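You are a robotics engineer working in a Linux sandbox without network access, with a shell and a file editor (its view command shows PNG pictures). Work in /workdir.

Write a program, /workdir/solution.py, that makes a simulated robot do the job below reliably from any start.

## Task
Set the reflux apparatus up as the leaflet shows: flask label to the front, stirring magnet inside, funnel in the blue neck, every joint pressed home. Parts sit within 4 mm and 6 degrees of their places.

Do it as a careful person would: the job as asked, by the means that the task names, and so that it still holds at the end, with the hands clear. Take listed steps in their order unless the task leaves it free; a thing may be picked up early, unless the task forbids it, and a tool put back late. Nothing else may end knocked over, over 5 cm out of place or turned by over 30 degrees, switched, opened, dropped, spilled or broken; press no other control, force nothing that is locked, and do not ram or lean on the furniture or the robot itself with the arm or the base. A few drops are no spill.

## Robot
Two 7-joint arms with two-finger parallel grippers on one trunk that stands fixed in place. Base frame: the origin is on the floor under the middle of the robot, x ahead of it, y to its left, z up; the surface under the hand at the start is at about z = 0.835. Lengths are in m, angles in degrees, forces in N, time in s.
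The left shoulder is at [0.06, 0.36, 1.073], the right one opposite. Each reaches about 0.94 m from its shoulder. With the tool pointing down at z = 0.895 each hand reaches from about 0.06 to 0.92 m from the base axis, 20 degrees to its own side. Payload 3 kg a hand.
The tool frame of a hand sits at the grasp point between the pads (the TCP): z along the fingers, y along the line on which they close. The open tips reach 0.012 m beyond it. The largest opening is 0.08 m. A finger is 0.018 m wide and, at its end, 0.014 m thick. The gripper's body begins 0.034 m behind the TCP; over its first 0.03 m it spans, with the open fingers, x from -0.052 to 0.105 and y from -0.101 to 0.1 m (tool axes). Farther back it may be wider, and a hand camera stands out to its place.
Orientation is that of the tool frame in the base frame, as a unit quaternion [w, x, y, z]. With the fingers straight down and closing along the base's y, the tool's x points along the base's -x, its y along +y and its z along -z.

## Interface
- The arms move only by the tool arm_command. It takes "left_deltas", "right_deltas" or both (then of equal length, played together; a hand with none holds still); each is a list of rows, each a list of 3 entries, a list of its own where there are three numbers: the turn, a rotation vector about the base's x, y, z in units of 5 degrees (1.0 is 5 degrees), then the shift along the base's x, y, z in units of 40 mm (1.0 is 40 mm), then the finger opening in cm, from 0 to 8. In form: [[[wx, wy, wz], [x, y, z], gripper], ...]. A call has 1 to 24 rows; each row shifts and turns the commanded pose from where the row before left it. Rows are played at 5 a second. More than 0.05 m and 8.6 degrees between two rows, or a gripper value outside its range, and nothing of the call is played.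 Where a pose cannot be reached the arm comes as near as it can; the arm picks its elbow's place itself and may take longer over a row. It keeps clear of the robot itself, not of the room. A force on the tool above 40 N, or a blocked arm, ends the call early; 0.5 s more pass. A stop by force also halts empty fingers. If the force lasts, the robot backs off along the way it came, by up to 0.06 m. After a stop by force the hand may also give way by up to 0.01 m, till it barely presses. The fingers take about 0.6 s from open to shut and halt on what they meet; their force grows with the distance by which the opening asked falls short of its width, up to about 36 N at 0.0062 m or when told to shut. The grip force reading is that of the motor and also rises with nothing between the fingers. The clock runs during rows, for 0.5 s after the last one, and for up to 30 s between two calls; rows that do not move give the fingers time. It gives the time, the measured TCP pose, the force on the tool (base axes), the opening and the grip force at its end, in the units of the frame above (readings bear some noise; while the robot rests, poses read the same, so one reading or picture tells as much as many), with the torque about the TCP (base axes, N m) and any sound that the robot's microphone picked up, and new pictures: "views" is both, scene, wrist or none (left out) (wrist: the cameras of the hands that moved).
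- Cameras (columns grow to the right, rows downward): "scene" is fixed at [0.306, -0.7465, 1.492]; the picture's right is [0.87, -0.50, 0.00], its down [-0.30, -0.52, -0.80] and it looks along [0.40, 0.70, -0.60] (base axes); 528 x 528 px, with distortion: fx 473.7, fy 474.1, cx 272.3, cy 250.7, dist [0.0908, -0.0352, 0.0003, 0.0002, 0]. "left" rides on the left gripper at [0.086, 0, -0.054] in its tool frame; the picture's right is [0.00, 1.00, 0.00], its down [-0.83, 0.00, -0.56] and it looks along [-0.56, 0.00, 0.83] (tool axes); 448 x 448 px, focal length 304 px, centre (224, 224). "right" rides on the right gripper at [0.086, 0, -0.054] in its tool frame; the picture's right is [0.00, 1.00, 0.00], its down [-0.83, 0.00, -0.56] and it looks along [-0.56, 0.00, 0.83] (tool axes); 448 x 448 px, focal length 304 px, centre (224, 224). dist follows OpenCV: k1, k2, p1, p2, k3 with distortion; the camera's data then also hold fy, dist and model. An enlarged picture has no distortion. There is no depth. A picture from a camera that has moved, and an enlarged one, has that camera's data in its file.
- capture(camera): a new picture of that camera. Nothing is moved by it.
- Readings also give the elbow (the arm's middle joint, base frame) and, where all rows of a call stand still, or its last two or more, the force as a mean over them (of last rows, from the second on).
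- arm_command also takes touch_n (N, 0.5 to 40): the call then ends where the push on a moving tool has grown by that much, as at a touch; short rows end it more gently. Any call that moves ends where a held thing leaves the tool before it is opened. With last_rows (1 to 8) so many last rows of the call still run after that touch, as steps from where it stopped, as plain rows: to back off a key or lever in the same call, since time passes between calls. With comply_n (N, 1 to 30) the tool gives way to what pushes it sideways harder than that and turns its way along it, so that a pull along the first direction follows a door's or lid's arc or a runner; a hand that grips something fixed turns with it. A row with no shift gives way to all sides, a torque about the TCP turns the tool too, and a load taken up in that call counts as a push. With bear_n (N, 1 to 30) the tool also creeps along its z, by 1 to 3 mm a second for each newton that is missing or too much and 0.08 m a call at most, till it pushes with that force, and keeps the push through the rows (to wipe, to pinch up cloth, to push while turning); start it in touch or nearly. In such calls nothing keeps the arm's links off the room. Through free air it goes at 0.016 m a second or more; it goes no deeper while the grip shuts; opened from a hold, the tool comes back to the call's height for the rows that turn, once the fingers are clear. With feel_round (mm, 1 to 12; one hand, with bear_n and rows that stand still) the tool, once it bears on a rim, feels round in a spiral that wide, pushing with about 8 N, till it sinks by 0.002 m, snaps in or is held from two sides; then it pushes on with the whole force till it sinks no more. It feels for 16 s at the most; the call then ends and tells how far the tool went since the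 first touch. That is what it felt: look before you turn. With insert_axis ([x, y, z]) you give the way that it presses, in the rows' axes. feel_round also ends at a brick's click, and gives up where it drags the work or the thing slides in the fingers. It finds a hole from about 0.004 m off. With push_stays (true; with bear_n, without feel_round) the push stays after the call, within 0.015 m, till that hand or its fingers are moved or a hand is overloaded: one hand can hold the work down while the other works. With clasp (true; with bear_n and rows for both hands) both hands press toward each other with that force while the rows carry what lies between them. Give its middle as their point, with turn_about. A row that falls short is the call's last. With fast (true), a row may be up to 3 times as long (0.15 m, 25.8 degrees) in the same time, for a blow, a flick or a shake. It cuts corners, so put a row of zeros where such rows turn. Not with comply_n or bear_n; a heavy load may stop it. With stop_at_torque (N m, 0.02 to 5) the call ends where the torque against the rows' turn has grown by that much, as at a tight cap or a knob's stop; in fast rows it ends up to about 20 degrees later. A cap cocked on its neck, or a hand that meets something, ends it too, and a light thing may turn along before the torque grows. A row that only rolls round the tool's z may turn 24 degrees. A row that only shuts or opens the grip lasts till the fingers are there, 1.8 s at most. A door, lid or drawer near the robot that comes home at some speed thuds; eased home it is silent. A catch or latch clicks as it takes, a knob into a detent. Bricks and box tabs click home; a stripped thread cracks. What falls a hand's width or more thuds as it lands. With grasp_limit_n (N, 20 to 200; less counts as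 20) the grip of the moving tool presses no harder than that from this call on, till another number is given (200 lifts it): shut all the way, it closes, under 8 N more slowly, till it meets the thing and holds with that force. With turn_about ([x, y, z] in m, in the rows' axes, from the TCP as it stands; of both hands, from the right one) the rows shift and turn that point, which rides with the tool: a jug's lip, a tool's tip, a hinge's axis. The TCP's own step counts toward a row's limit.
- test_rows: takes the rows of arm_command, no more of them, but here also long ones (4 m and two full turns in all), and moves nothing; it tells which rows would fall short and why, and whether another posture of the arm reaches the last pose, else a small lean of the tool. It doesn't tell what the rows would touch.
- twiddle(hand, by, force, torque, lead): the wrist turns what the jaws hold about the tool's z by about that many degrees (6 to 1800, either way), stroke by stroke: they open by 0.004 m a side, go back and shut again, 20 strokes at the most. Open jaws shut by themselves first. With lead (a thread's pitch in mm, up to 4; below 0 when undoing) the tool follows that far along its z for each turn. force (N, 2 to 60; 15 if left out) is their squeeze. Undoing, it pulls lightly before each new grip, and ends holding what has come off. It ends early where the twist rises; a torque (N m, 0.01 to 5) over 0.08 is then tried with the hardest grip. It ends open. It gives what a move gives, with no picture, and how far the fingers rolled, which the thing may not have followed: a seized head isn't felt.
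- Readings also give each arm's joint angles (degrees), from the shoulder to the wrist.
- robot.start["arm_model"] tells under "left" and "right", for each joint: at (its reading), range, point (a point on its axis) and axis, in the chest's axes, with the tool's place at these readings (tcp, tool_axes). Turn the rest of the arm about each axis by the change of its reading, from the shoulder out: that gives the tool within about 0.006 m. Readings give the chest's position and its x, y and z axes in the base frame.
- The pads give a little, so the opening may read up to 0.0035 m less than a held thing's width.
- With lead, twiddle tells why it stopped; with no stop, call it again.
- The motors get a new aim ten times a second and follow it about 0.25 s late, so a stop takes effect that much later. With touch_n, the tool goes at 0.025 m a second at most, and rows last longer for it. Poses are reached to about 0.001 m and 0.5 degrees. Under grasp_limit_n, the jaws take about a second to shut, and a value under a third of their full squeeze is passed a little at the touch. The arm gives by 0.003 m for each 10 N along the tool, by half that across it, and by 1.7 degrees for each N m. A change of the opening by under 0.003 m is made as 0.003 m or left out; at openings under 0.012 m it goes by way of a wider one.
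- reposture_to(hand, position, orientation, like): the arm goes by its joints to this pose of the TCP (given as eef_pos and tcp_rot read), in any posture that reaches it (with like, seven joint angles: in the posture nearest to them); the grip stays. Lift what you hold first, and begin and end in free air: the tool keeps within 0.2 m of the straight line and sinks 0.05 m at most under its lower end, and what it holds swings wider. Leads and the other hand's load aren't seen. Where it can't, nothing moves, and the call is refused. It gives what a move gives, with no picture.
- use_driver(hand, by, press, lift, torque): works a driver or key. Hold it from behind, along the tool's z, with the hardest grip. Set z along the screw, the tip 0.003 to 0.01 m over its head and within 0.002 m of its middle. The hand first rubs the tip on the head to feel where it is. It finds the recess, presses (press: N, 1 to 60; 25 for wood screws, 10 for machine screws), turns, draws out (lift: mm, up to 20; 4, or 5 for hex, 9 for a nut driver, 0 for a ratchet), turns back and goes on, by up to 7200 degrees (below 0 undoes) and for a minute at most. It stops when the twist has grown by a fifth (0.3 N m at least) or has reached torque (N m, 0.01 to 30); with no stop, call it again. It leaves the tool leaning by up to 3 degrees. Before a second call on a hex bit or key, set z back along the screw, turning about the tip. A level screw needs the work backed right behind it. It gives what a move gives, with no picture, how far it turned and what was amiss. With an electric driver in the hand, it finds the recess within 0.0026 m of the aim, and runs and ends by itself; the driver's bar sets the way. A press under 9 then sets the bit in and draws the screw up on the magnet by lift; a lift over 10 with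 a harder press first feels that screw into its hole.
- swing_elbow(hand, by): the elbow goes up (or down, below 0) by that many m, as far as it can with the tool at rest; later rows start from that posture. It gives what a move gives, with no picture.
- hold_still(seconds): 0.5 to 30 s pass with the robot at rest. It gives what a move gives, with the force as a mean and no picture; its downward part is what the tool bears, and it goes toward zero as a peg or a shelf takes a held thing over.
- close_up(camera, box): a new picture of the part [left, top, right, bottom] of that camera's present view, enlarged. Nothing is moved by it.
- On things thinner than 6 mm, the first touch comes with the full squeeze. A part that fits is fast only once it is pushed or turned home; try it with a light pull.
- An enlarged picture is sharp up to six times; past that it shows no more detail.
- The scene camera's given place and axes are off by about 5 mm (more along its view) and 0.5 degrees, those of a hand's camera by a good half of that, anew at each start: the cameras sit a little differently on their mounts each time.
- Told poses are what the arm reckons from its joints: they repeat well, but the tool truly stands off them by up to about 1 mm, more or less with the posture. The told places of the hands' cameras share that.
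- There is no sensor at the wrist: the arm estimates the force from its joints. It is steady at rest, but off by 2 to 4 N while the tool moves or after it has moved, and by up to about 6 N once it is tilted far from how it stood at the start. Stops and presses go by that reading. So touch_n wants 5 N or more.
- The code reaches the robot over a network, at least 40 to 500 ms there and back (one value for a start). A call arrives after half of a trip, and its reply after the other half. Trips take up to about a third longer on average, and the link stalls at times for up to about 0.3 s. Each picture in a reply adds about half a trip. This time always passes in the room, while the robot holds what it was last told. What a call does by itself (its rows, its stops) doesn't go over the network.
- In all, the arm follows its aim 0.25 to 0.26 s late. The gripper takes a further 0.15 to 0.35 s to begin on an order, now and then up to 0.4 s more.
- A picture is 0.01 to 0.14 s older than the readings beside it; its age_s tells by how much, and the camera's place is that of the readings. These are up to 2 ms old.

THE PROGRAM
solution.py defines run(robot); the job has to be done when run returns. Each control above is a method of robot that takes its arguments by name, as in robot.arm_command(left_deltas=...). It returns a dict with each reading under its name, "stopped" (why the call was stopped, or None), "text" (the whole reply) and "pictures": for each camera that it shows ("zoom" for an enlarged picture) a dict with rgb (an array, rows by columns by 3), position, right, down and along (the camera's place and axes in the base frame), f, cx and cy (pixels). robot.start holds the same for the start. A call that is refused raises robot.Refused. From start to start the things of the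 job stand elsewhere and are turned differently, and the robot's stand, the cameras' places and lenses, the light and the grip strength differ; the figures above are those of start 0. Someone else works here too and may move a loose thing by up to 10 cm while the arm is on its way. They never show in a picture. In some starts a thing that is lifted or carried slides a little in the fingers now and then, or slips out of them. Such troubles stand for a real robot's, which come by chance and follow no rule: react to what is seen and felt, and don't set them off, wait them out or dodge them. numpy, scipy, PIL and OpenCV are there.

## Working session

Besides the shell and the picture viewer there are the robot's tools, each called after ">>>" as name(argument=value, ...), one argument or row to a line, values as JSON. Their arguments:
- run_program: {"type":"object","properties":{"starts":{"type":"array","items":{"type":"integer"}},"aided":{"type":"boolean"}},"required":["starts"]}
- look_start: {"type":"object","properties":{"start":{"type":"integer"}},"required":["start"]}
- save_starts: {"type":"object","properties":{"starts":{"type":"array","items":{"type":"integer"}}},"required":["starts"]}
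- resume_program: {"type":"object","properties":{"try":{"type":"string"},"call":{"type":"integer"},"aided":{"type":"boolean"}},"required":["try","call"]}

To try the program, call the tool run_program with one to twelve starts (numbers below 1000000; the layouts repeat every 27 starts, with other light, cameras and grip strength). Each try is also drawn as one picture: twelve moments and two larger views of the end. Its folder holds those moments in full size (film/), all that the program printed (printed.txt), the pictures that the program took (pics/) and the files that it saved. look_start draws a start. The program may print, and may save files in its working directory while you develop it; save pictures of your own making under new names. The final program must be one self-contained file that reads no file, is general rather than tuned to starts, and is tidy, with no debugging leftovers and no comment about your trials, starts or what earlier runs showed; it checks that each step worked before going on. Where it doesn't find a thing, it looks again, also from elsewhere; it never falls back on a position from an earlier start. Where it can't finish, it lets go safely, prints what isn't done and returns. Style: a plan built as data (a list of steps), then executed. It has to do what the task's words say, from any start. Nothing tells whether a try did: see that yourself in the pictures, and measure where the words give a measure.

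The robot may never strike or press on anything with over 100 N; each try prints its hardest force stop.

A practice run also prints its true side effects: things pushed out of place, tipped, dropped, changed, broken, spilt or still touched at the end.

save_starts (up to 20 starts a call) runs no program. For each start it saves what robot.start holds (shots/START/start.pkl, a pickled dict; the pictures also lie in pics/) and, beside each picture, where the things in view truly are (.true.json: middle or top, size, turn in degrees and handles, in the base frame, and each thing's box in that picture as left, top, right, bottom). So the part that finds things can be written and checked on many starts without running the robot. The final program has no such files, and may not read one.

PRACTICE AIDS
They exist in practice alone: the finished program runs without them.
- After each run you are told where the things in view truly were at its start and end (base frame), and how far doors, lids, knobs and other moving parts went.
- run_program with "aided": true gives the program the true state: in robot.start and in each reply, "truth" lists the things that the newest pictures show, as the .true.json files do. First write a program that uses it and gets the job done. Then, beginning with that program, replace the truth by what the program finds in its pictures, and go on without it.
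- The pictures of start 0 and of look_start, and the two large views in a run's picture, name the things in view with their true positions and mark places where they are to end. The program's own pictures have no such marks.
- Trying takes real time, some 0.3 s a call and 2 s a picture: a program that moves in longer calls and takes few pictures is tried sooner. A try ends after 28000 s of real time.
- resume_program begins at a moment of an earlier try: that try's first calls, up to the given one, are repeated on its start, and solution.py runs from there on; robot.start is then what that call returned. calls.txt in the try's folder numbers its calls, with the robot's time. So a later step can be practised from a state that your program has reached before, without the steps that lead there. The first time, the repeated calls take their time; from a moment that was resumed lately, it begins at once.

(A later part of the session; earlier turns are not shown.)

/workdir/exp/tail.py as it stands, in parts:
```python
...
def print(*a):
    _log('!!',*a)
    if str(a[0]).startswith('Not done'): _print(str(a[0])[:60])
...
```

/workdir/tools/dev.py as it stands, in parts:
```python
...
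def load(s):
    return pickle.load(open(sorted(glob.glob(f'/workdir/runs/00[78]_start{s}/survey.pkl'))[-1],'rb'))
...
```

```bash
cd /workdir && cat src/b_parts.py src/f_world.py exp/tail.py
```

```text
# ---------------------------------------------------------------- the parts, the room and the hands

class Part:
    """A part of the apparatus. Its z axis points up and its x axis to the front when it is in place.

    host, seat: the part that takes it and its origin there; dip: how far it goes in;
    period: the turn after which it looks the same (0 for round); lying: the tilts of its axis on the counter;
    grips: (point, radius) of the round places to take it by; spare: more such places, good only for moving it;
    anchors: (material, points) to search from.
    """

    def __init__(self, shape, host=None, seat=(0, 0, 0), dip=21, period=0, lying=(90,), grips=(), spare=(), anchors=()):
        self.shape, self.host, self.period, self.lying = shape, host, period, lying
        self.seat, self.dip = frame(p=np.multiply(seat, MM)), dip * MM
        self.grips, self.spare = ([(np.multiply(point, MM), radius * MM) for point, radius in places]
                                  for places in (grips, spare))
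        self.anchors = [(material, np.reshape(points, (-1, 3)) * MM) for material, points in anchors]


def on_axis(radius, *heights):
    return [((0, 0, z), radius) for z in heights]


def small_cone(material):
    return 0, 21, 5.8, 7.0, material


def with_socket(shape, top, base=(0, 0)):
    return shape.ring((*base, top), 7.3, GLASS, WHITE)


def block_shape():
    shape = Shape().lathe([(0, 34.5, 68, 68, NOTHING), (34.5, 35.5, 68, 68, WHITE)]).ring((0, 0, 35.5), 50.2, GREY, WHITE)
    shape.lathe([(0, 36, 11.2, 11.2, NOTHING), (36, 37, 11.2, 11.2, WHITE)], (57.9, 52.2, 0))
    for angle in (45, 135, 225, 315):
        shape.box((52, -6.5, 35), (54, 6.5, 58), NOTHING, turn(EZ, angle))
    return shape.bore([(7, 18, 29, 41.4), (18, 28, 41.4, 47.5), (28, 36, 47.5, 50.3), (36, 80, 50.3, 50.3)])


def flask_shape():
    arc = np.radians(np.linspace(-56.8, 73, 12))
    z, r = 43.5 + 52 * np.sin(arc), 52 * np.cos(arc)
    shape = Shape().lathe([(z[k], z[k + 1], r[k], r[k + 1], GLASS) for k in range(11)])
    shape.lathe([(93, 106, 15, 15, GLASS), (106, 135.5, 15, 15, WHITE)]).ring((0, 0, 135.5), 13.0, GLASS, WHITE)
    for y, band in ((-38, BLUE), (38, RED)):
        shape.lathe([(70, 98.5, 9.9, 9.9, GLASS), (98.5, 105.7, 9.9, 9.9, WHITE), (105.7, 119.7, 10.1, 10.1, band),
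                     (119.7, 122.7, 9.9, 9.9, WHITE)], (0, y, 0))
        with_socket(shape, 122.7, (0, y))
    return shape


def funnel_shape():
    shape = Shape().lathe([small_cone(WHITE), (21, 24, 9.3, 9.3, GLASS), (24, 28, 9.3, 5, GLASS), (28, 49, 5, 5, GLASS),
                           (49, 62, 5, 15, GLASS), (62, 107, 15, 15, GLASS), (107, 115, 15, 10, GLASS),
                           (115, 139, 10, 10, WHITE)])
    shape.lathe([(-12, 12, 4.5, 4.5, WHITE)], (0, 0, 38.5), EX)
    return with_socket(shape.box((12, -10, 36.2), (20, 10, 40.8), BLUE), 139)


def condenser_shape():
    shape = Shape().lathe([(0, 26.5, 10.4, 11.75, WHITE), (26.5, 29, 14.3, 14.3, GLASS), (29, 34, 14.3, 8.7, GLASS),
                           (34, 40, 8.7, 8.7, GLASS), (40, 48, 8.7, 14.9, GLASS), (48, 135, 14.9, 14.9, GLASS),
                           (135, 143, 14.9, 10, GLASS), (143, 167, 10, 10, WHITE)])
    for z in (60, 123):
        shape.lathe([(14, 33, 3.7, 3.7, WHITE)], (0, 0, z), -EX)
    return with_socket(shape, 167)


def stopper_shape():
    shape = Shape().lathe([small_cone(BLUE)])
    for angle in (22.5, 67.5, 112.5, 157.5):
        shape.box((-11.1, -4.6, 21), (11.1, 4.6, 35), BLUE, turn(EZ, angle))
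    return shape


def thermometer_shape():
    shape = Shape().lathe([(0, 171.5, 3.2, 3.2, YELLOW), (171.5, 173, 3.2, 1.5, GLASS)])
    for angle in (30, 90, 150):
        shape.box((-6, -3.46, 128), (6, 3.46, 139.5), YELLOW, turn(EZ, angle))
    return shape


def sleeve_shape():
    shape = Shape().lathe([(0, 18.4, 10.2, 10.2, RED)])
    return shape.ring((0, 0, 18.4), 3.3, BLACK, RED).ring((0, 0, 0), 6.9, BLACK, RED, -EZ)


def drying_tube_shape():
    return with_socket(Shape().lathe([
        (0, 20.5, 5.8, 7, WHITE), (20.5, 23.5, 9.5, 9.5, GLASS), (23.5, 27, 9.5, 5, GLASS), (27, 33.5, 5, 12, GLASS),
        (33.5, 61, 11.8, 11.8, ORANGE), (61, 67, 12, 10, GLASS), (67, 91, 10.1, 10.1, WHITE)]), 91)


def bung_shape():
    return Shape().lathe([small_cone(GREEN), (21, 34, 10.5, 10.5, GREEN), (34, 35, 10.5, 9.5, GREEN), (35, 43, 3, 3, WHITE)])


def adaptor_shape():
    shape = Shape().lathe([small_cone(WHITE), (21, 39, 10.3, 10.3, WHITE), (39, 47, 6.6, 6.6, WHITE)])
    return shape.ring((0, 0, 47), 3.6, GLASS, WHITE)


def dial_shape():
    shape = Shape().lathe([(0, 3, 0.5, 2, STEEL), (3, 80, 2, 2, STEEL), (80, 83, 3, 16, STEEL), (83, 94, 16, 16, STEEL)])
    return shape.ring((0, 0, 94), 14.5, WHITE, STEEL)


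def magnet_shape():
    return Shape().lathe([(-9.4, -7.2, 3, 5.2, WHITE), (-7.2, 7.2, 5.2, 5.2, WHITE), (7.2, 9.4, 5.2, 3, WHITE)])


def along(*heights):
    return np.outer(heights, EZ)


# In the order of the search: what is easiest to tell comes first.
PARTS = {
    "block": Part(block_shape(), period=360),
    "flask": Part(flask_shape(), "block", (0, 0, 8), 36, 360, (92,),
                  grips=on_axis(15, 124, 130) + [((0, y, 112), 10) for y in (-38, 38)],
                  anchors=[(RED, (0, 38, 113)), (BLUE, (0, -38, 113))]),
    "drying tube": Part(drying_tube_shape(), "condenser", (0, 0, 146),
                        grips=on_axis(12, 48) + on_axis(10, 81), spare=on_axis(6.4, 9), anchors=[(ORANGE, along(47))]),
    "thermometer": Part(thermometer_shape(), "sleeve", (0, 0, -109.6), 128, 60, (92,),
                        grips=on_axis(3.2, 153, 161), spare=on_axis(3.2, 45, 75, 105),
                        anchors=[(YELLOW, along(*range(44, 170, 10)))]),
    "bung": Part(bung_shape(), "drying tube", (0, 0, 70), lying=(77, 90),
                 grips=on_axis(10.5, 28, 31.5, 35), spare=on_axis(6.4, 9), anchors=[(GREEN, along(26))]),
    "stopper": Part(stopper_shape(), "funnel", (0, 0, 118), period=45, lying=(73, 90),
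                    grips=on_axis(11.6, 28, 31.5, 35), spare=on_axis(6.4, 9), anchors=[(BLUE, along(26))]),
    "sleeve": Part(sleeve_shape(), "adaptor", (0, 0, 39), 8, grips=on_axis(10.2, 10, 13.5), anchors=[(RED, along(9))]),
    "condenser": Part(condenser_shape(), "flask", (0, 0, 109), 26.5, 360,
                      grips=on_axis(14.9, 77, 92, 107) + on_axis(10, 157), spare=on_axis(11.1, 13),
                      anchors=[(GLASS, along(*range(10, 160, 12)))]),
    "funnel": Part(funnel_shape(), "flask", (0, -38, 101.3), period=360,
                   grips=on_axis(15, 75, 95) + on_axis(10, 129), spare=on_axis(6.4, 9),
                   anchors=[(GLASS, along(*range(58, 135, 10))), (BLUE, (16, 0, 38.5))]),
    "adaptor": Part(adaptor_shape(), "flask", (0, 38, 101.3),
                    grips=on_axis(10.3, 31.5, 35), spare=on_axis(6.4, 9), anchors=[(WHITE, along(20, 29))]),
    "dial": Part(dial_shape(), "block", (57.9, 52.2, 7), 30, lying=(92,),
                 grips=on_axis(16, 88.5, 91), spare=on_axis(2, 30, 50, 68), anchors=[(STEEL, along(*range(16, 92, 8)))]),
    "magnet": Part(magnet_shape(), "flask", (0, 0, 148), 0, grips=on_axis(5, 0), anchors=[(WHITE, along(0))]),
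}

# The room's frame has its origin on the counter under the middle of the long rack.
RACKS = (((0, 0), (22, 130), 28), ((110, 0), (30, 120), 33), ((110, 590), (70, 22), 50))
RACK_HOLES = ([(0, y, 7.2, 28) for y in (-100, -50, 0, 50, 100)]
              + [(110, -80, 7.2, 33), (110, 0, 12, 33), (110, 80, 7.2, 33), (151, 591, 3.6, 50), (70, 591, 2.4, 50)])
COUNTER_FRONT, COUNTER_END = -87 * MM, -206 * MM


def racks_shape():
    shape = Shape()
    for (x, y), (a, b), height in RACKS:
        shape.box((x - a, y - b, 0), (x + a, y + b, height), NOTHING)
        shape.border(np.array([(x - a, y - b, height), (x + a, y - b, height), (x + a, y + b, height),
                               (x - a, y + b, height)], float), GREY, NOTHING)
    for x, y, radius, height in RACK_HOLES:
        shape.bore([(3, height + 20, radius, radius)], (x, y, 0))
    return shape


def leaflet_shape():
    lean = turn(EY, 35)
    shape = Shape().box((0, -210, 0), (4, 210, 322), NOTHING, lean, (-95, 0, 3))
    corners = np.array([(0, -210, 0), (0, 210, 0), (0, 210, 322), (0, -210, 322)]) @ lean.T + (-95, 0, 3)
    return shape.border(corners, WHITE, NOTHING, -lean[:, 0])


FURNITURE = {
    "counter": Shape().box((COUNTER_FRONT / MM, COUNTER_END / MM, -835), (600, 1500, 0), NOTHING),
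    "racks": racks_shape(),
    "balance": Shape().box((50, 745, 0), (360, 1045, 170), NOTHING),
    "shelf": Shape().box((235, -260, 470), (600, 1500, 560), NOTHING).box((560, -600, 0), (700, 1500, 900), NOTHING),
}
LEAFLET = leaflet_shape()

MOUNT = frame(axes_from([-0.5626, 0, 0.8267], EY), [0.086, 0, -0.054])
PAD, TIP = 3 * MM, 12 * MM
PALM = [((-21, -101, -50), (21, 101, -34)), ((-26, -101, -70), (26, 101, -50)), ((-32, -101, -104), (32, 101, -70)),
        ((-52, -18, -84), (-20, 18, -47)), ((28, -8, -108), (72, 8, -76)), ((-26, -92, -155), (26, 92, -112))]
CAMERA_BOX = ((73, -14, -86), (113, 14, -49))
FINGER = [((-8.7, 0, -6), (8.7, 14.4, 11)), ((-6, 0, 11), (6, 14, 12)), ((-10, 0, -34), (10, 14.4, -6)),
          ((-10.5, 14.4, -34), (10.5, 26.5, -21))]
FINGER_LINES = [((8.5, 9.45, -4), (8.5, 9.45, 8), EX, -EY, BLACK, GREY),
                ((-7.5, 8.04, -5.65), (7.5, 8.04, -5.65), (0.5, 0, -1), EZ, BLACK, GREY),
                ((8.5, 14.25, -4), (8.5, 14.25, 8), EX, -EY, GREY, NOTHING),
                ((8.5, 0, 9.85), (8.5, 8, 9.85), EX, -EZ, BLACK, NOTHING)]


@functools.cache
def hand_shape(opening_mm, body=True):
    """The gripper in its tool frame, or its fingers alone."""
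    shape = Shape()
    for (low, high), side in itertools.product(FINGER, (1, -1)):
        shape.box(np.add(low, (0, opening_mm / 2, 0)) * (1, side, 1),
                  np.add(high, (0, opening_mm / 2, 0)) * (1, side, 1), NOTHING)
    for side in (1, -1):
        shape.box((-10, 0, -19), (10, -10 * side, 0), NOTHING, turn(EX, 35 * side), (0, side * (opening_mm / 2 + 15.7), -5.5))
    if body:
        for low, high in [*PALM, CAMERA_BOX]:
            shape.box(low, high, NOTHING)
        shape.lathe([(-240, -104, 46, 46, NOTHING)])
    return shape


# ---------------------------------------------------------------- the world and collisions

def clusters(points, count):
    """Points in groups of equal size, each led by its most central one, and the groups' radii."""
    groups = [points]
    while len(groups) < count:
        groups = [half for group in groups
                  for half in np.array_split(group[np.argsort(group[:, np.ptp(group, axis=0).argmax()])], 2)]
    groups = [group[np.argsort(np.linalg.norm(group - group.mean(0), axis=1))] for group in groups]
    groups = np.array([np.resize(group, (len(groups[0]), 3)) for group in groups])
    return groups, np.linalg.norm(groups - groups[:, :1], axis=2).max(1)


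def hand_clusters():
    """Points on the shut fingers and on the rest of the gripper: groups, radii, margins and how they open."""
    finger, whole = hand_shape(2, False).skin(0.007), hand_shape(0).skin(0.014)
    finger, reach = clusters(finger[finger[:, 1] > 0] - EY * MM, 8)
    body, radii = clusters(whole[whole[:, 2] < -33.5 * MM], 32)
    size = max(finger.shape[1], body.shape[1])
    groups = np.array([np.resize(group, (size, 3)) for group in [*finger, *(finger * (1, -1, 1)), *body]])
    return groups, np.r_[reach, reach, radii], np.repeat([0, 0, 6 * MM], [8, 8, 32]), np.repeat([0.5, -0.5, 0], [8, 8, 32])


HAND_POINTS, HAND_RADII, HAND_MARGINS, HAND_SPREAD = hand_clusters()


class Balls:
    """A shape made of balls, in the base frame."""

    def __init__(self, centres, radii):
        self.centres, self.radii = centres, radii
        self.bounds = (centres - radii[:, None]).min(0), (centres + radii[:, None]).max(0)
        self.middle, self.extent = np.mean(self.bounds, 0), np.linalg.norm(self.bounds[1] - self.bounds[0]) / 2

    def distance(self, points):
        squares = dot(points, points)[:, None] - 2 * points @ self.centres.T + dot(self.centres, self.centres)
        return (np.sqrt(np.maximum(squares, 0)) - self.radii).min(1)

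    def cast(self, origin, rays):
        along = rays @ (self.centres - origin).T
        inside = self.radii ** 2 - dot(self.centres - origin, self.centres - origin) + along ** 2
        return np.where((inside > 0) & (along > 0), along - np.sqrt(abs(inside)), 9.0).min(1), None


class World:
    """What is known of the room: each thing's shape and pose."""

    def __init__(self, things=()):
        self.things = dict(things)

    def put(self, name, T):
        self.things[name] = (PARTS[name].shape, T)

    def pose(self, name):
        return self.things[name][1]

    def without(self, *names):
        return World({name: thing for name, thing in self.things.items() if name not in names})

    def only(self, *names):
        return World({name: self.things[name] for name in names})

    def plus(self, name, T):
        return World({**self.things, name: (PARTS[name].shape, T)})

    def joined(self, things):
        return World({**self.things, **things})

    def clearance(self, points, radii=0.0, cap=0.03):
        """The least gap between the things and each set of balls; the last axis but one runs over a set."""
        flat = points.reshape(-1, 3)
        radii = np.broadcast_to(radii, points.shape[:-1]).ravel()
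        gap = np.full(len(flat), cap)
        if len(flat) == 0:
            return np.zeros(points.shape[:-2])
        columns, reach = np.ascontiguousarray(flat.T), radii.max() + cap
        for shape, T in self.things.values():
            middle, half = apply(T, shape.middle), abs(T[:3, :3]) @ (shape.bounds[1] - shape.middle) + reach
            near = np.flatnonzero(abs(columns[2] - middle[2]) < half[2])
            for k in (1, 0):
                near = near[abs(columns[k, near] - middle[k]) < half[k]]
            if len(near):
                gap[near] = np.minimum(gap[near], shape.distance(apply(inverse(T), flat[near])) - radii[near])
        return gap.reshape(points.shape[:-1]).min(-1)

    def misfit(self, name, T):
        """How far a pose is from resting on something: 0 if it just touches, 0.1 for each 4 mm afloat or sunk."""
        gap = self.without(name).clearance(apply(T, PARTS[name].shape.skin(0.005)))
        return max(abs(float(gap)) - 2 * MM, 0) * 25

    def hand_gap(self, tools, openings, cap=0.02):
        """How far the gripper stays from the things at each pose; its body is given 6 mm more than the fingers."""
        spread = (np.broadcast_to(openings, len(tools))[:, None] * HAND_SPREAD)[..., None] * EY
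        heads = apply(tools, HAND_POINTS[:, 0] + spread)[:, :, None]
        rough = self.clearance(heads, (HAND_RADII + HAND_MARGINS)[:, None], cap)
        gap = np.minimum((rough + HAND_RADII + (rough >= cap)).min(1, initial=cap), cap)
        n, k = np.nonzero((rough < gap[:, None]) & (gap[:, None] > -5 * MM))
        np.minimum.at(gap, n, self.clearance(apply(tools[n], HAND_POINTS[k] + spread[n, k, None]), HAND_MARGINS[k, None], cap))
        return gap
import os,time,pickle,traceback
np.set_printoptions(precision=2,suppress=True,linewidth=220)
_S={'calls':0,'job':None,'pic':0,'t0':time.time()}
_LOG=open('log.txt','w');_print=print
def _log(*a):
    j=_S['job'];_print('[%d %.0fs c%.0f]'%(_S['calls'],j.rig.readings['time'] if j else 0,time.process_time()),*a,flush=True,file=_LOG)
def print(*a):
    _log('!!',*a)
    if str(a[0]).startswith('Not done'): _print(str(a[0])[:60])
def _mm(v): return (np.asarray(v)*1e3).round(1)
def _d(A,B): d,a=separation(A,B);return '%.1fmm %.1fd'%(d*1e3,a)
def _overlay(tag,views,shape,T,others=()):
    ims=[]
    for view in views[:4]:
        im=view.rgb.copy();d=np.linalg.norm(apply(T,shape.middle)-view.eye)
        for q in visible_edges(shape,T,view,max(6*d/view.f,0.0003),others)[1]: cv2.circle(im,(int((q[0]-.5)*16),int((q[1]-.5)*16)),14,(255,0,255),-1,cv2.LINE_AA,4)
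        ims.append(im)
    os.makedirs('ov',exist_ok=True);cv2.imwrite('ov/%04d_%s.jpg'%(_S['calls'],tag.replace(' ','_')),np.hstack(ims)[...,::-1])
def _wrap(cls,name,after=None,before=None):
    f=getattr(cls,name) if cls else globals()[name]
    def g(*a,**k):
        st=before(*a,**k) if before else None
        r=f(*a,**k)
        if after: after(r,st,*a,**k)
        return r
    if cls: setattr(cls,name,g)
    else: globals()[name]=g
def _call(r,st,rig,control,**k):
    _S['calls']+=1
    if r.get('stopped'): _log('  STOP',control,r['stopped'][:90])
    if r.get('heard'): _log('  HEARD',r['heard'])
_wrap(Rig,'call',_call)
def _refit(r,st,name,T,views,world,shift):
    _log('  refit',name,'q%.2f'%r.quality,_d(T@frame(p=PARTS[name].shape.middle),r.pose@frame(p=PARTS[name].shape.middle)));_overlay('refit_'+name+'_%.2f'%r.quality,views,PARTS[name].shape,r.pose)
_wrap(None,'refit',_refit)
def _fup(r,st,name,T,views,others,shift):
    if len(views)>1: _log('  host',name,'q%.2f'%r.quality,np.array(r.by_view),_mm(r.pose[:3,3]-T[:3,3]),'%.1fd'%separation(T,r.pose)[1]);_overlay('host_'+name,views,PARTS[name].shape,r.pose,others)
_wrap(None,'fit_upright',_fup)
def _fh(r,st,j,views,shift,tilt):
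    T=j.held_pose();_log('  held',j.held.name,'q%.2f'%r,'tip',_mm(T[:3,3]-st[:3,3]),'%.1fd'%separation(T,st)[1],'w%.1f'%(j.rig.width(j.held.hand)*1e3));_overlay('held_'+j.held.name,views,PARTS[j.held.name].shape,T)
_wrap(Bench,'fit_held',_fh,lambda j,*a:j.held_pose())
def _part(r,st,S,name='block',region=None):
    T=r[0].pose;_log('  search',name,len(S.views),'q%.2f m%.2f'%(r[0].quality,r[1]),_mm(apply(T,PARTS[name].shape.middle)),T[:3,2],'%.0f'%heading(T[:3,0]))
_wrap(Search,'part',_part);_wrap(Search,'block',_part)
def _hd(h): return '%s tilt%.0f cost%.2f key%s open%.0f'%(h.hand,angle_between(h.tool[:3,2],-EZ),h.cost,h.key,h.opening*1e3)
_wrap(Job,'take',None,lambda j,n,h:_log(' take',n,_hd(h)))
_wrap(Job,'put_down',None,lambda j,spot=None,*a:_log(' put_down',j.held.name,spot is not None and _mm(spot[:3,3])))
_wrap(Job,'nudge',None,lambda j,n,s:_log(' nudge',n,s.hand,'%.2f'%s.worth,len(s.tools),_d(s.tools[0],s.tools[-1])))
_wrap(Job,'drag',None,lambda j,n,s:s and _log(' drag',s.hand,'%.2f'%s.worth,_d(s.tools[0],s.tools[-1])))
_wrap(Job,'block_goal',lambda r,st,j:_log(' goal',_mm(r[0][:3,3]),r[2]))
_wrap(Job,'line_up',lambda r,st,j,n:_log(' lined',_hd(r)))
def _state(j,hand):
    if not j.held: return ''
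    try: s=j.seat_for_held();T=j.held_pose()
    except KeyError: return ''
    return 'tip-seat %s %.1fd F%s w%.1f'%(_mm(T[:3,3]-s[:3,3]),separation(T,s)[1],j.rig.force(hand),j.rig.width(hand)*1e3)
_wrap(Job,'press',lambda r,st,j,h:_log('  pressed',r,_state(j,h)),lambda j,h:_log('  press',_state(j,h)))
_wrap(Rig,'trim',lambda r,st,rig,h,*a:_log('  trimmed',_state(_S['job'],h)),lambda rig,h,*a:_log('  trim',_state(_S['job'],h)))
def _save(j,k):
    pickle.dump(dict(k=k,calls=_S['calls'],poses={n:T for n,(s,T) in j.world.things.items()},tower=j.tower,lost=j.lost,held=j.held and tuple(j.held),
        lenses={h:(l.turn,l.tcp) for h,l in j.rig.lenses.items()},aim=j.rig.aim,jaws=j.rig.jaws,readings={a:b for a,b in j.rig.readings.items() if a!='pictures'}),open('ck_%d.pkl'%_S['calls'],'wb'))
def _attempt(j,step):
    _S['job']=j;_log('STEP',step.text);_save(j,[s.text for s in _PLAN].index(step.text))
_wrap(Job,'attempt',None,_attempt)
_PLAN=list(PLAN);_run=run
def run(robot):
    global Job,PLAN
    if 'arm_model' not in robot.start or robot.start['time']>0:
        c=pickle.load(open(open('/workdir/resume.txt').read().strip(),'rb'));robot.start={**c['readings'],**robot.start};J=Job
        def Job(robot):
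            j=J(robot);j.tower,j.lost,j.held=c['tower'],c['lost'],c['held'] and Held(*c['held']);j.rig.aim,j.rig.jaws=c['aim'],c['jaws']
            j.rig.lenses={h:Lens(*l) for h,l in c['lenses'].items()}
            j.world=World({n:(PARTS[n].shape if n in PARTS else FURNITURE.get(n,LEAFLET),T) for n,T in c['poses'].items()});return j
        PLAN=PLAN[c['k']:];_S['calls']=c['calls']
    try: _run(robot)
    except Exception: _log('CRASH',traceback.format_exc()[-1500:]);_print('CRASH')
    _save(_S['job'],len(_PLAN));_log('END real %.0fs'%(time.time()-_S['t0']))
```

```bash
cd /workdir && ls runs/015_start0 runs/015_start0/ov && python3 - <<'E'
import json,glob
f=sorted(glob.glob('shots/0/pics/*scene*.true.json'))
print(f)
for t in json.load(open(f[0])) if f else []: print(t)
E
```

```text
runs/015_start0:
calls.txt
ck_0.pkl
ck_309.pkl
ck_373.pkl
ck_39.pkl
ck_417.pkl
ck_57.pkl
film
film.png
log.txt
ov
pics
printed.txt
solution.py

runs/015_start0/ov:
0048_refit_block_0.72.jpg
0050_refit_block_0.76.jpg
0057_refit_block_0.72.jpg
0070_refit_flask_0.79.jpg
0073_refit_flask_0.83.jpg
0076_held_flask.jpg
0087_refit_flask_0.78.jpg
0101_refit_flask_0.78.jpg
0104_refit_flask_0.08.jpg
0266_refit_flask_0.80.jpg
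0269_refit_flask_0.79.jpg
0272_held_flask.jpg
0292_held_flask.jpg
0292_host_block.jpg
0323_refit_dial_0.85.jpg
0326_refit_dial_0.87.jpg
0329_held_dial.jpg
0349_held_dial.jpg
0349_host_block.jpg
0388_refit_magnet_0.71.jpg
0392_refit_sleeve_0.45.jpg
0392_refit_sleeve_0.55.jpg
0395_refit_sleeve_0.43.jpg
0395_refit_sleeve_0.52.jpg
0398_held_sleeve.jpg
0411_refit_sleeve_0.51.jpg
0411_refit_sleeve_0.66.jpg
['shots/0/pics/000_scene.true.json']
time_s
things
```

```bash
cd /workdir && cat src/d_find.py
```

```text
# ---------------------------------------------------------------- finding things

# Each hue's direction (degrees) in the plane of log(r/g) and log(g/b), its tolerance, and how vivid it is at least.
HUES = {RED: (5, 16, 0.45), ORANGE: (47, 16, 0.2), YELLOW: (85, 14, 0.27), GREEN: (148, 25, 0.45), BLUE: (238, 28, 0.35)}
LIGHT = GLASS


def ramp(values, low, high):
    return np.clip((values - low) / (high - low), 0, 1)


def smooth_level(grey, mask):
    """The smooth brightness of a face, fitted past what lies on it."""
    v, u = np.nonzero(mask)
    x, y = (u - u.mean()) / 100, (v - v.mean()) / 100
    terms = np.stack([x ** i * y ** j for i in range(4) for j in range(4 - i)], 1)
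    values, level = grey[mask], np.full(len(u), np.median(grey[mask]))
    for width in (25, 12, 6):
        weight = 1 / (1 + ((values - level) / width) ** 4)
        normal = (terms.T * weight) @ terms + np.diag([0.0] + [1e-3 * len(u)] * 9)
        level = terms @ np.linalg.solve(normal, terms.T @ (weight * values))
    return level


class Tints:
    """For each pixel of a view, how much it speaks for (+1) or against (-1) each material; 0 where it cannot tell."""

    def __init__(self, view, known):
        self.view, n = view, view.size
        rgb = cv2.GaussianBlur(view.rgb.astype(np.float32), (0, 0), 0.7)
        grey = rgb.mean(2)
        plain = (np.ptp(rgb, axis=2) < 0.4 * grey) & (grey > 70) & (rgb.max(2) < 250)
        if plain.sum() > 500:
            rgb /= np.median(rgb[plain] / grey[plain, None], 0)
        red, green, blue = np.moveaxis(np.log(rgb + 12), 2, 0)
        hue, vivid = np.degrees(np.arctan2(green - blue, red - green)), np.hypot(green - blue, red - green)
        self.rays = view.rays(np.stack(np.meshgrid(*[np.arange(1, n, 2.0)] * 2), -1))
        self.depth = np.full(self.rays.shape[:2], 9.0)
        ground = cv2.resize(self.trace_room(known), (n, n), interpolation=cv2.INTER_NEAREST)
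        floor = cv2.morphologyEx(cv2.blur(grey, (3, 3)), cv2.MORPH_OPEN, np.ones((n // 10,) * 2))
        excess = grey - cv2.blur(np.minimum(floor, 75), (15, 15))
        light, white = ramp(excess, 22, 52), ramp(excess, 40, 100)
        tells = (ground > 0) & (cv2.erode(ground, np.ones((5, 5))) == cv2.dilate(ground, np.ones((5, 5))))
        for face in np.unique(ground[tells & (ground > 1)]):
            on = tells & (ground == face)
            level = smooth_level(grey, on)
            white[on] = np.where(level > 240, 0.5, 0.15 + 0.85 * ramp(grey[on] - level, 5, 20))
            light[on] = np.maximum(white[on], 0.25 + 0.25 * ramp(level - grey[on], 8, 20))
        self.maps = np.zeros((n, n, STEEL + 1), np.float16)
        hued = np.zeros((n, n), np.float32)
        for material, (angle, tolerance, least) in HUES.items():
            like = ramp(abs(wrap(hue - angle)), 1.4 * tolerance, tolerance) * ramp(vivid, 0.7 * least, 1.1 * least)
            like *= ramp(rgb.max(2), 45, 60)
            self.maps[..., material] = np.maximum(2 * like - 1, light * 0.5 - 1) * (ground > 0)
            hued = np.maximum(hued, like)
        self.maps[..., WHITE] = ((2 * white - 1) * (1 - hued) - 0.3 * hued) * tells
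        self.maps[..., LIGHT] = ((2 * light - 1) * (1 - hued) - 0.3 * hued) * tells
        self.maps[..., STEEL] = cv2.dilate(self.maps[..., LIGHT].astype(np.float32), np.ones((3, 3)))
        self.maps[..., NOTHING] = (1 - 2 * np.maximum(light, hued)) * tells
        for shape, T in view.screens:
            self.explain(shape, T)

    def cast(self, shape, T):
        """The distance to a placed shape along the ray of every second pixel."""
        corners = apply(T, list(itertools.product(*np.transpose(shape.bounds))))
        pixels, depth = self.view.project(corners)
        low, high = np.zeros(2, int), np.array(self.depth.shape)
        if depth.min() > 0.02:
            low, high = (np.clip(edge, 0, high).astype(int) for edge in (pixels.min(0) / 2, pixels.max(0) / 2 + 1))
        window, reach = np.s_[low[1]:high[1], low[0]:high[0]], np.full(self.depth.shape, 9.0)
        rays = self.rays[window]
        if rays.size:
            eye = apply(inverse(T), self.view.eye)
            reach[window] = shape.cast(eye, rays.reshape(-1, 3) @ T[:3, :3])[0].reshape(rays.shape[:2])
        return reach

    def trace_room(self, known):
        """Number the ground behind each pixel: 1 for the counter, from 2 on for the racks' faces, else 0."""
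        grounds = np.full(self.depth.shape, not known, np.uint8)
        for name, (shape, T) in known.items():
            if name in PARTS:
                continue
            reach = self.cast(shape, T)
            nearer = reach < self.depth
            self.depth[nearer] = reach[nearer]
            at = apply(inverse(T), self.view.eye + self.rays[nearer] * reach[nearer, None]) / MM
            ground = (name == "counter") * (at[:, 2] > -0.5)
            if name == "racks":
                ground = np.zeros(len(at), int)
                for k, (middle, half, height) in enumerate(RACKS):
                    gap = np.c_[abs(at[:, :2] - middle) - half, at[:, 2] - height]
                    on = (gap < 1).all(1)
                    screw = (gap[:, :2] > -11).all(1) & (gap[:, 2] > -0.5)
                    ground[on] = np.where(screw, 0, 2 + 3 * k + gap.argmax(1))[on]
                for x, y, radius, _ in RACK_HOLES:
                    ground[np.hypot(at[:, 0] - x, at[:, 1] - y) < radius + 1] = 1
            grounds[nearer] = ground
        return grounds

    def explain(self, shape, T, own=()):
        """Take the pixels that a thing covers out of the search, but for hues that are not its own."""
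        reach = self.cast(shape, T)
        self.depth = np.minimum(self.depth, reach)
        covered = cv2.resize((reach < 9).astype(np.uint8), self.maps.shape[:2], interpolation=cv2.INTER_NEAREST)
        covered = cv2.dilate(covered, np.ones((4, 4))) > 0
        self.maps[covered] *= (self.maps[covered] > 0) & [m in HUES and m not in own for m in range(STEEL + 1)]

    def at(self, points, materials):
        pixels, depth = self.view.project(points)
        inside = (depth > 0.03) & (pixels > 0).all(-1) & (pixels < self.view.size).all(-1)
        u, v = np.moveaxis(np.where(inside[..., None], pixels, 0).astype(int), -1, 0)
        reach = np.linalg.norm(points - self.view.eye, axis=-1)
        return self.maps[v, u, materials].astype(np.float32) * (inside & (reach < self.depth[v // 2, u // 2] + 6 * MM))


@functools.cache
def spine(shape):
    """A few points well inside a shape, and their materials."""
    rows = []
    for cone in shape.cones:
        count = int(round(cone[6] / (6 * MM)))
        rows += [[*(cone[:3] + cone[3:6] * cone[6] * (k + 0.5) / count), cone[9]] for k in range(count)]
    rows = np.array(rows + [[*T[:3, 3], material] for T, _, material in shape.boxes[:1]])
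    rows = rows[np.unique(np.linspace(0, len(rows) - 1, 8).astype(int))]
    return rows[:, :3], rows[:, 3].astype(int)


@functools.cache
def probes(shape, count=160):
    """Pairs of points just outside and just inside a shape, with their normals and the materials within."""
    rng, skin = np.random.default_rng(0), shape.skin(0.002)
    points = skin[rng.integers(len(skin), size=4000)] + 4 * MM * unit(rng.standard_normal((4000, 3)))
    points = points[shape.distance(points) > 1.5 * MM]
    normals = unit(np.stack([shape.distance(points + d) - shape.distance(points - d) for d in np.eye(3) * MM], 1))
    surface = points - normals * shape.distance(points)[:, None]
    features, chosen = np.c_[surface / shape.extent, 0.4 * normals], [0]
    gaps = np.full(len(points), np.inf)
    for _ in range(count - 1):
        gaps = np.minimum(gaps, np.linalg.norm(features - features[chosen[-1]], axis=1))
        chosen.append(gaps.argmax())
    surface, normals = surface[chosen], normals[chosen]
    inner = surface - 2 * MM * normals
    materials = np.array([shape.cast(p + 3 * MM * n, -n[None])[1][0] for p, n in zip(inner, normals)])
    kept = materials != NOTHING
    return (surface + 2.5 * MM * normals)[kept], inner[kept], normals[kept], materials[kept]


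class Search:
    """The search for things in a set of views, in a world of things that are known already."""

    def __init__(self, views, world):
        self.views, self.world = views, world
        self.tints = [Tints(view, world.things) for view in views]
        self.rng = np.random.default_rng(1)
        for name in world.things:
            if name in PARTS:
                self.explain(name)

    def explain(self, name):
        shape, T = self.world.things[name]
        own = {*shape.cones[:, 9], *(box[2] for box in shape.boxes), *([BLUE] if name == "block" else [])}
        for tints in self.tints:
            tints.explain(shape, T, own)

    def near(self, point, border=-30):
        """The views that have this point in them, the nearest first."""
        return sorted((t for t in self.tints if t.view.sees(np.array([point]), border=border, screened=False)[0]),
                      key=lambda t: np.linalg.norm(t.view.eye - point))

    def anchors(self, material, count, region):
        """The places at which the most views show this material; region is None or a centre and a radius."""
        points, heights = [np.zeros((0, 3))], np.arange(4, 180, 4) * MM
        for tints in self.tints:
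            inner = cv2.distanceTransform((tints.maps[..., material] > 0.4).astype(np.uint8), cv2.DIST_L2, 3)
            v, u = np.nonzero((inner > 1.5) & (inner >= cv2.dilate(inner, np.ones((5, 5)))))
            pick = self.rng.permutation(len(u))[:150]
            rays = tints.view.rays(np.c_[u[pick], v[pick]] + 0.5)
            rays = rays[rays[:, 2] < -0.2]
            line = tints.view.eye + rays[:, None] * ((TABLE + heights - tints.view.eye[2]) / rays[:, 2:])[..., None]
            best = self.agreement(line, material).argmax(1) if len(rays) else []
            points.append(line[np.arange(len(rays)), best])
        points = np.vstack(points)
        if region:
            points = points[np.linalg.norm(points - region[0], axis=1) < region[1]]
        score, chosen = self.agreement(points, material), []
        while len(chosen) < count and len(score) and score.max() > 0.25:
            chosen.append(points[score.argmax()])
            score[np.linalg.norm(points - chosen[-1], axis=1) < (12 if material in HUES else 20) * MM] = -1
        return chosen

    def agreement(self, points, material):
        around = np.vstack([np.zeros(3), np.eye(3), -np.eye(3)]) * 3 * MM
        values = np.array([t.at(points[..., None, :] + around[:1 if points.ndim > 2 else 7], material).mean(-1)
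                           for t in self.tints])
        return values.sum(0) / ((values != 0).sum(0) + 1.5)

    def score(self, shape, poses):
        """How well the colours in and beside the outline agree with each pose, from -1 to 1."""
        outer, inner, normals, materials = probes(shape)
        outer, inner, normals = apply(poses, outer), apply(poses, inner), normals @ np.swapaxes(poses[:, :3, :3], 1, 2)
        worth = np.where(np.isin(materials, list(HUES)), 2.0, 1.0)
        sums = np.zeros((2, 2, len(poses)))
        for tints in self.near(inner.mean((0, 1)))[:7]:
            facing = dot(normals, unit(tints.view.eye - inner.mean(1))[:, None])
            for k, (points, kinds, weight) in enumerate(((inner, materials, ramp(facing, -0.3, 0) * (1.1 - facing) * worth),
                                                         (outer, np.zeros_like(materials), ramp(abs(facing), 0.4, 0.1)))):
                n, m = np.nonzero(weight > 0)
                values, weight = tints.at(points[n, m], kinds[m]), (weight / weight.sum(1, keepdims=True))[n, m]
                sums[k] += [np.bincount(n, weight * x, len(poses)) for x in (values, values != 0)]
        sunk = np.maximum(TABLE - inner[..., 2].min(1), 0)
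        return [0.6, 0.4] @ (sums[:, 0] / (sums[:, 1] + 0.8)) - sunk / (20 * MM)

    def climb(self, part, T):
        """Random search round a pose."""
        shape = part.shape
        for shift in (5 * MM, 3 * MM, 1.5 * MM):
            spins = self.rng.standard_normal((160, 3)) * min(0.35, 1.5 * shift / shape.extent)
            R = Rotation.from_rotvec(spins).as_matrix() @ T[:3, :3]
            if part.period == 360 and shape.extent < 0.095:
                R[::2] = R[::2] @ turn(EZ, self.rng.uniform(0, 360, 80))
            pivot = shape.middle * EZ
            poses = frame(R, apply(T, pivot) + self.rng.standard_normal((160, 3)) * shift * 0.7 - R @ pivot)
            poses[0] = T
            score = self.score(shape, poses)
            T = poses[score.argmax()]
        return T, score.max()

    def guesses(self, name, region=None):
        """Rough poses of a part with their scores, the best first."""
        part, found = PARTS[name], []
        core, materials = spine(part.shape)
        k = np.arange(int(250 + 6000 * part.shape.extent * (name != "flask"))) + 0.5
        z = 1 - 2 * k / len(k)
        ways = np.c_[np.sqrt(1 - z * z) * np.cos(2.4 * k), np.sqrt(1 - z * z) * np.sin(2.4 * k), z]
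        resting = np.array([*(turn(EZ, np.arange(0, 360, 6)) @ turn(EY, part.lying[0]) @ EZ), EZ, -EZ])
        turns = np.array([axes_from(way, EZ) for way in [*ways, *resting]])
        bonus = np.r_[np.zeros(len(ways)), np.full(len(resting), 0.04)]
        if part.period == 360:
            rolls = turn(EZ, np.arange(0, 360, 22.5 if name == "flask" else 90))
            turns, bonus = (turns[:, None] @ rolls).reshape(-1, 3, 3), np.repeat(bonus, len(rolls))
            turns, bonus = np.vstack([turns, turn(EZ, np.arange(0, 360, 15))]), np.r_[bonus, np.full(24, 0.04)]
        for material, points in part.anchors:
            bonuses = np.repeat(bonus, len(points))
            for anchor in self.anchors(material, 4 if material in HUES else 24, region):
                poses = frame(turns[:, None], anchor - points @ np.swapaxes(turns, 1, 2)).reshape(-1, 4, 4)
                centres = apply(poses, core)
                kept = np.flatnonzero(centres[..., 2].min(1) > TABLE)
                rough = sum(t.at(centres[kept], materials).mean(1) for t in self.near(anchor))
                kept = kept[np.argsort(-rough)[:300]] if len(kept) and np.ndim(rough) else []
                if len(kept):
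                    score = self.score(part.shape, poses[kept]) + bonuses[kept]
                    for group in (bonuses[kept] > 0, bonuses[kept] == 0):
                        if group.any():
                            found.append((poses[kept][group][score[group].argmax()], score[group].max()))
        found = distinct(part, found, 6 * MM)[:8]
        return distinct(part, [self.climb(part, T) for T, _ in found], 5 * MM)

    def part(self, name, region=None):
        """The best fit of a part, with its merit."""
        part, best = PARTS[name], (Fit(np.eye(4)), 0.0)
        guesses = self.guesses(name, region)
        for T, score in guesses[:5]:
            if score < guesses[0][1] - 0.25:
                break
            views = [t.view for t in self.near(apply(T, part.shape.middle), 10)[:7]]
            for start in variants(name, T):
                fit = fit_part(name, start, views, self.world, 3 * MM)
                if (rest := at_rest(name, fit.pose, self.world)) is not None:
                    level = fit_resting(name, rest, views, self.world, 1.5 * MM)
                    fit = level if level.quality > fit.quality - (0.2 if name == "magnet" else 0.04) else fit
                merit = 0.5 * (fit.quality + self.score(part.shape, fit.pose[None])[0]) - self.world.misfit(name, fit.pose)
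                if merit > best[1]:
                    best = fit, merit
        return best

    def upright(self, shape, points, materials, places, yaws):
        """The place and the yaw on the counter at which points of an upright thing meet their materials best."""
        def score(poses):
            values = np.array([t.at(apply(poses, points), materials) for t in self.tints])
            return (values.sum(0) / ((values != 0).sum(0) + 1)).mean(1)
        poses = frame(p=np.c_[places, np.full(len(places), TABLE)])
        poses = poses[np.argsort(-score(poses @ frame(turn(EZ, np.median(yaws)))))[:8]]
        poses = (poses[:, None] @ frame(turn(EZ, yaws))).reshape(-1, 4, 4)
        T = poses[score(poses).argmax()]
        views = [t.view for t in self.tints]
        others = list(self.world.things.values())
        fit = fit_pose(shape, T, views, [6 * MM, 6 * MM, 0.3 * MM], [0.02, 0.02, np.ptp(yaws[:2]) / 2 + 0.05],
                       others, step=shape.extent / 25)
        return fit_pose(shape, fit.pose, views, [2 * MM, 2 * MM, 0.3 * MM], [0.02, 0.02, np.ptp(yaws[:2]) / 4 + 0.05],
                        others, step=shape.extent / 25)

    def racks(self):
        points = [(x + a * i + 7 * i * out, y + b * j, height) for (x, y), (a, b), height in RACKS
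                  for i in (-1, 1) for j in np.linspace(-0.6, 0.6, 3) for out in (-1, 1)]
        points += [(x + a * i, y + b * j + 7 * j * out, height) for (x, y), (a, b), height in RACKS
                   for i in (-0.5, 0.5) for j in (-1, 1) for out in (-1, 1)]
        return self.upright(FURNITURE["racks"], np.array(points) * MM, np.tile([LIGHT, NOTHING], len(points) // 2),
                            grid(0.5, 0.78, -0.6, -0.1, 0.008), np.zeros(2))

    def leaflet(self):
        corners, room = LEAFLET.marks[:, :3], self.world.things["racks"][1][:3, 3]
        across, up = unit(corners[1] - corners[0]), unit(corners[3] - corners[0])
        points = [corners[0] + across * d + up * 0.012 * out for d in np.linspace(0.03, 0.39, 6) for out in (1, -1)]
        points += [corner + up * d + across * 0.012 * out * side for corner, side in zip(corners, (1, -1))
                   for d in (0.015, 0.035, 0.06) for out in (1, -1)]
        return self.upright(LEAFLET, np.array(points), np.tile([LIGHT, NOTHING], len(points) // 2),
                            room[:2] + grid(0.25, 0.48, -0.05, 0.4, 0.008), np.arange(-12, 13, 3.0))

    def block(self):
        spokes = turn(EZ, np.arange(0, 360, 30)) @ EX
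        well = np.array([57.9, 52.2, 37]) + np.vstack([np.zeros(3), spokes[::2] * 7])
        points = np.vstack([spokes * 62 + (0, 0, 35.5), spokes * 76 + (0, 0, 35.5), well]) * MM
        room = self.world.things["racks"][1][:3, 3]
        fit = self.upright(PARTS["block"].shape, points, np.repeat([LIGHT, NOTHING, LIGHT], [12, 12, 7]),
                           room[:2] + grid(-0.08, 0.46, -0.2, 0.72, 0.007), np.arange(0, 360, 5.0))
        return fit, fit.quality


def grid(x0, x1, y0, y1, step):
    return np.stack(np.meshgrid(np.arange(x0, x1, step), np.arange(y0, y1, step)), -1).reshape(-1, 2)


def alike(part, A, B, within):
    """Whether two poses put both ends of a part's axis in the same places."""
    ends = np.array(part.shape.bounds) * EZ
    return np.linalg.norm(apply(A, ends) - apply(B, ends), axis=1).max() < within


def distinct(part, scored, within):
    """Scored poses, the best first, without those that are like a better one."""
    kept = []
    for T, score in sorted(scored, key=lambda pair: -pair[1]):
        if not any(alike(part, T, other, within) for other, _ in kept):
            kept.append((T, score))
    return kept


def variants(name, T):
    """A pose, and those that look much like it from afar."""
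    part = PARTS[name]
    middle = part.shape.middle * EZ
    if name in ("adaptor", "sleeve", "condenser"):
        return [T, T @ frame(turn(EX, 180), 2 * middle)]
    return [T]


def at_rest(name, T, world):
    """The pose near this one in which the part lies or stands level on what is under it, if there is one."""
    part = PARTS[name]
    tilt, middle = angle_between(T[:3, 2], EZ), apply(T, part.shape.middle * EZ)
    level = min((0, *part.lying, 180), key=lambda t: abs(t - tilt))
    if abs(level - tilt) > min(np.degrees((6 if name == "magnet" else 2.5) * MM / part.shape.extent), 35):
        return None
    T = turned_about(T, turn(np.cross(EZ, T[:3, 2] + 1e-9), level - tilt), middle)
    foot = apply(T, part.shape.skin(0.005))[:, 2].min() - world.pose("racks")[2, 3]
    drop = min((foot - height * MM for height in (0, *(rack[2] for rack in RACKS))), key=abs)
    return shifted(T, -drop * EZ) if abs(drop) < 3 * MM else None


def roll_error(name, tilt):
    """How far (degrees) to search a part's turn about its own axis, where its axis is known to this tilt."""
    return {0: 0.01, 45: 12, 60: 12, 360: tilt * (1 if name in ("flask", "block") else 2.5)}[PARTS[name].period]


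def screens_for(name, world):
    return [thing for other, thing in world.things.items() if other not in (name, "counter", "shelf")]


def fit_part(name, T, views, world, shift, tilt=None):
    """Fit a part near a pose, free in all directions."""
    shape = PARTS[name].shape
    tilt = tilt or min(1.3 * np.degrees(shift / shape.extent), 14)
    return fit_pose(shape, T, views, shift, [tilt, tilt, roll_error(name, tilt)], screens_for(name, world),
                    T[:3, :3], shape.middle * EZ)


def fit_resting(name, T, views, world, shift):
    """Fit a part that keeps its height and its tilt."""
    shape, axes = PARTS[name].shape, axes_from(T[:3, 2], EZ)
    tilt, upward = min(1.3 * np.degrees(shift / shape.extent), 12), axes[2] ** 2
    tilts = 0.2 * min(tilt, 4) + upward * tilt
    tilts[2] = roll_error(name, tilt)
    return fit_pose(shape, T, views, 0.5 * MM + (1 - upward) * shift, tilts, screens_for(name, world),
                    axes, shape.middle * EZ)


def fit_upright(name, T, views, others, shift):
    """Fit a part of the tower, which stays upright."""
    part = PARTS[name]
    yaw = 0.01 if name not in ("block", "flask") else 0.5 * shift / MM
    return fit_pose(part.shape, T, views, [shift, shift, 0.3 * shift], [0.01, 0.01, yaw], others, pivot=np.zeros(3))


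def refit(name, T, views, world, shift):
    """Fit a part near a pose; if it lies level there, it is taken to stay so."""
    if name == "block":
        return fit_upright(name, T, views, screens_for(name, world), shift)
    rest = at_rest(name, T, world)
    return fit_part(name, T, views, world, shift) if rest is None else fit_resting(name, rest, views, world, shift)
```

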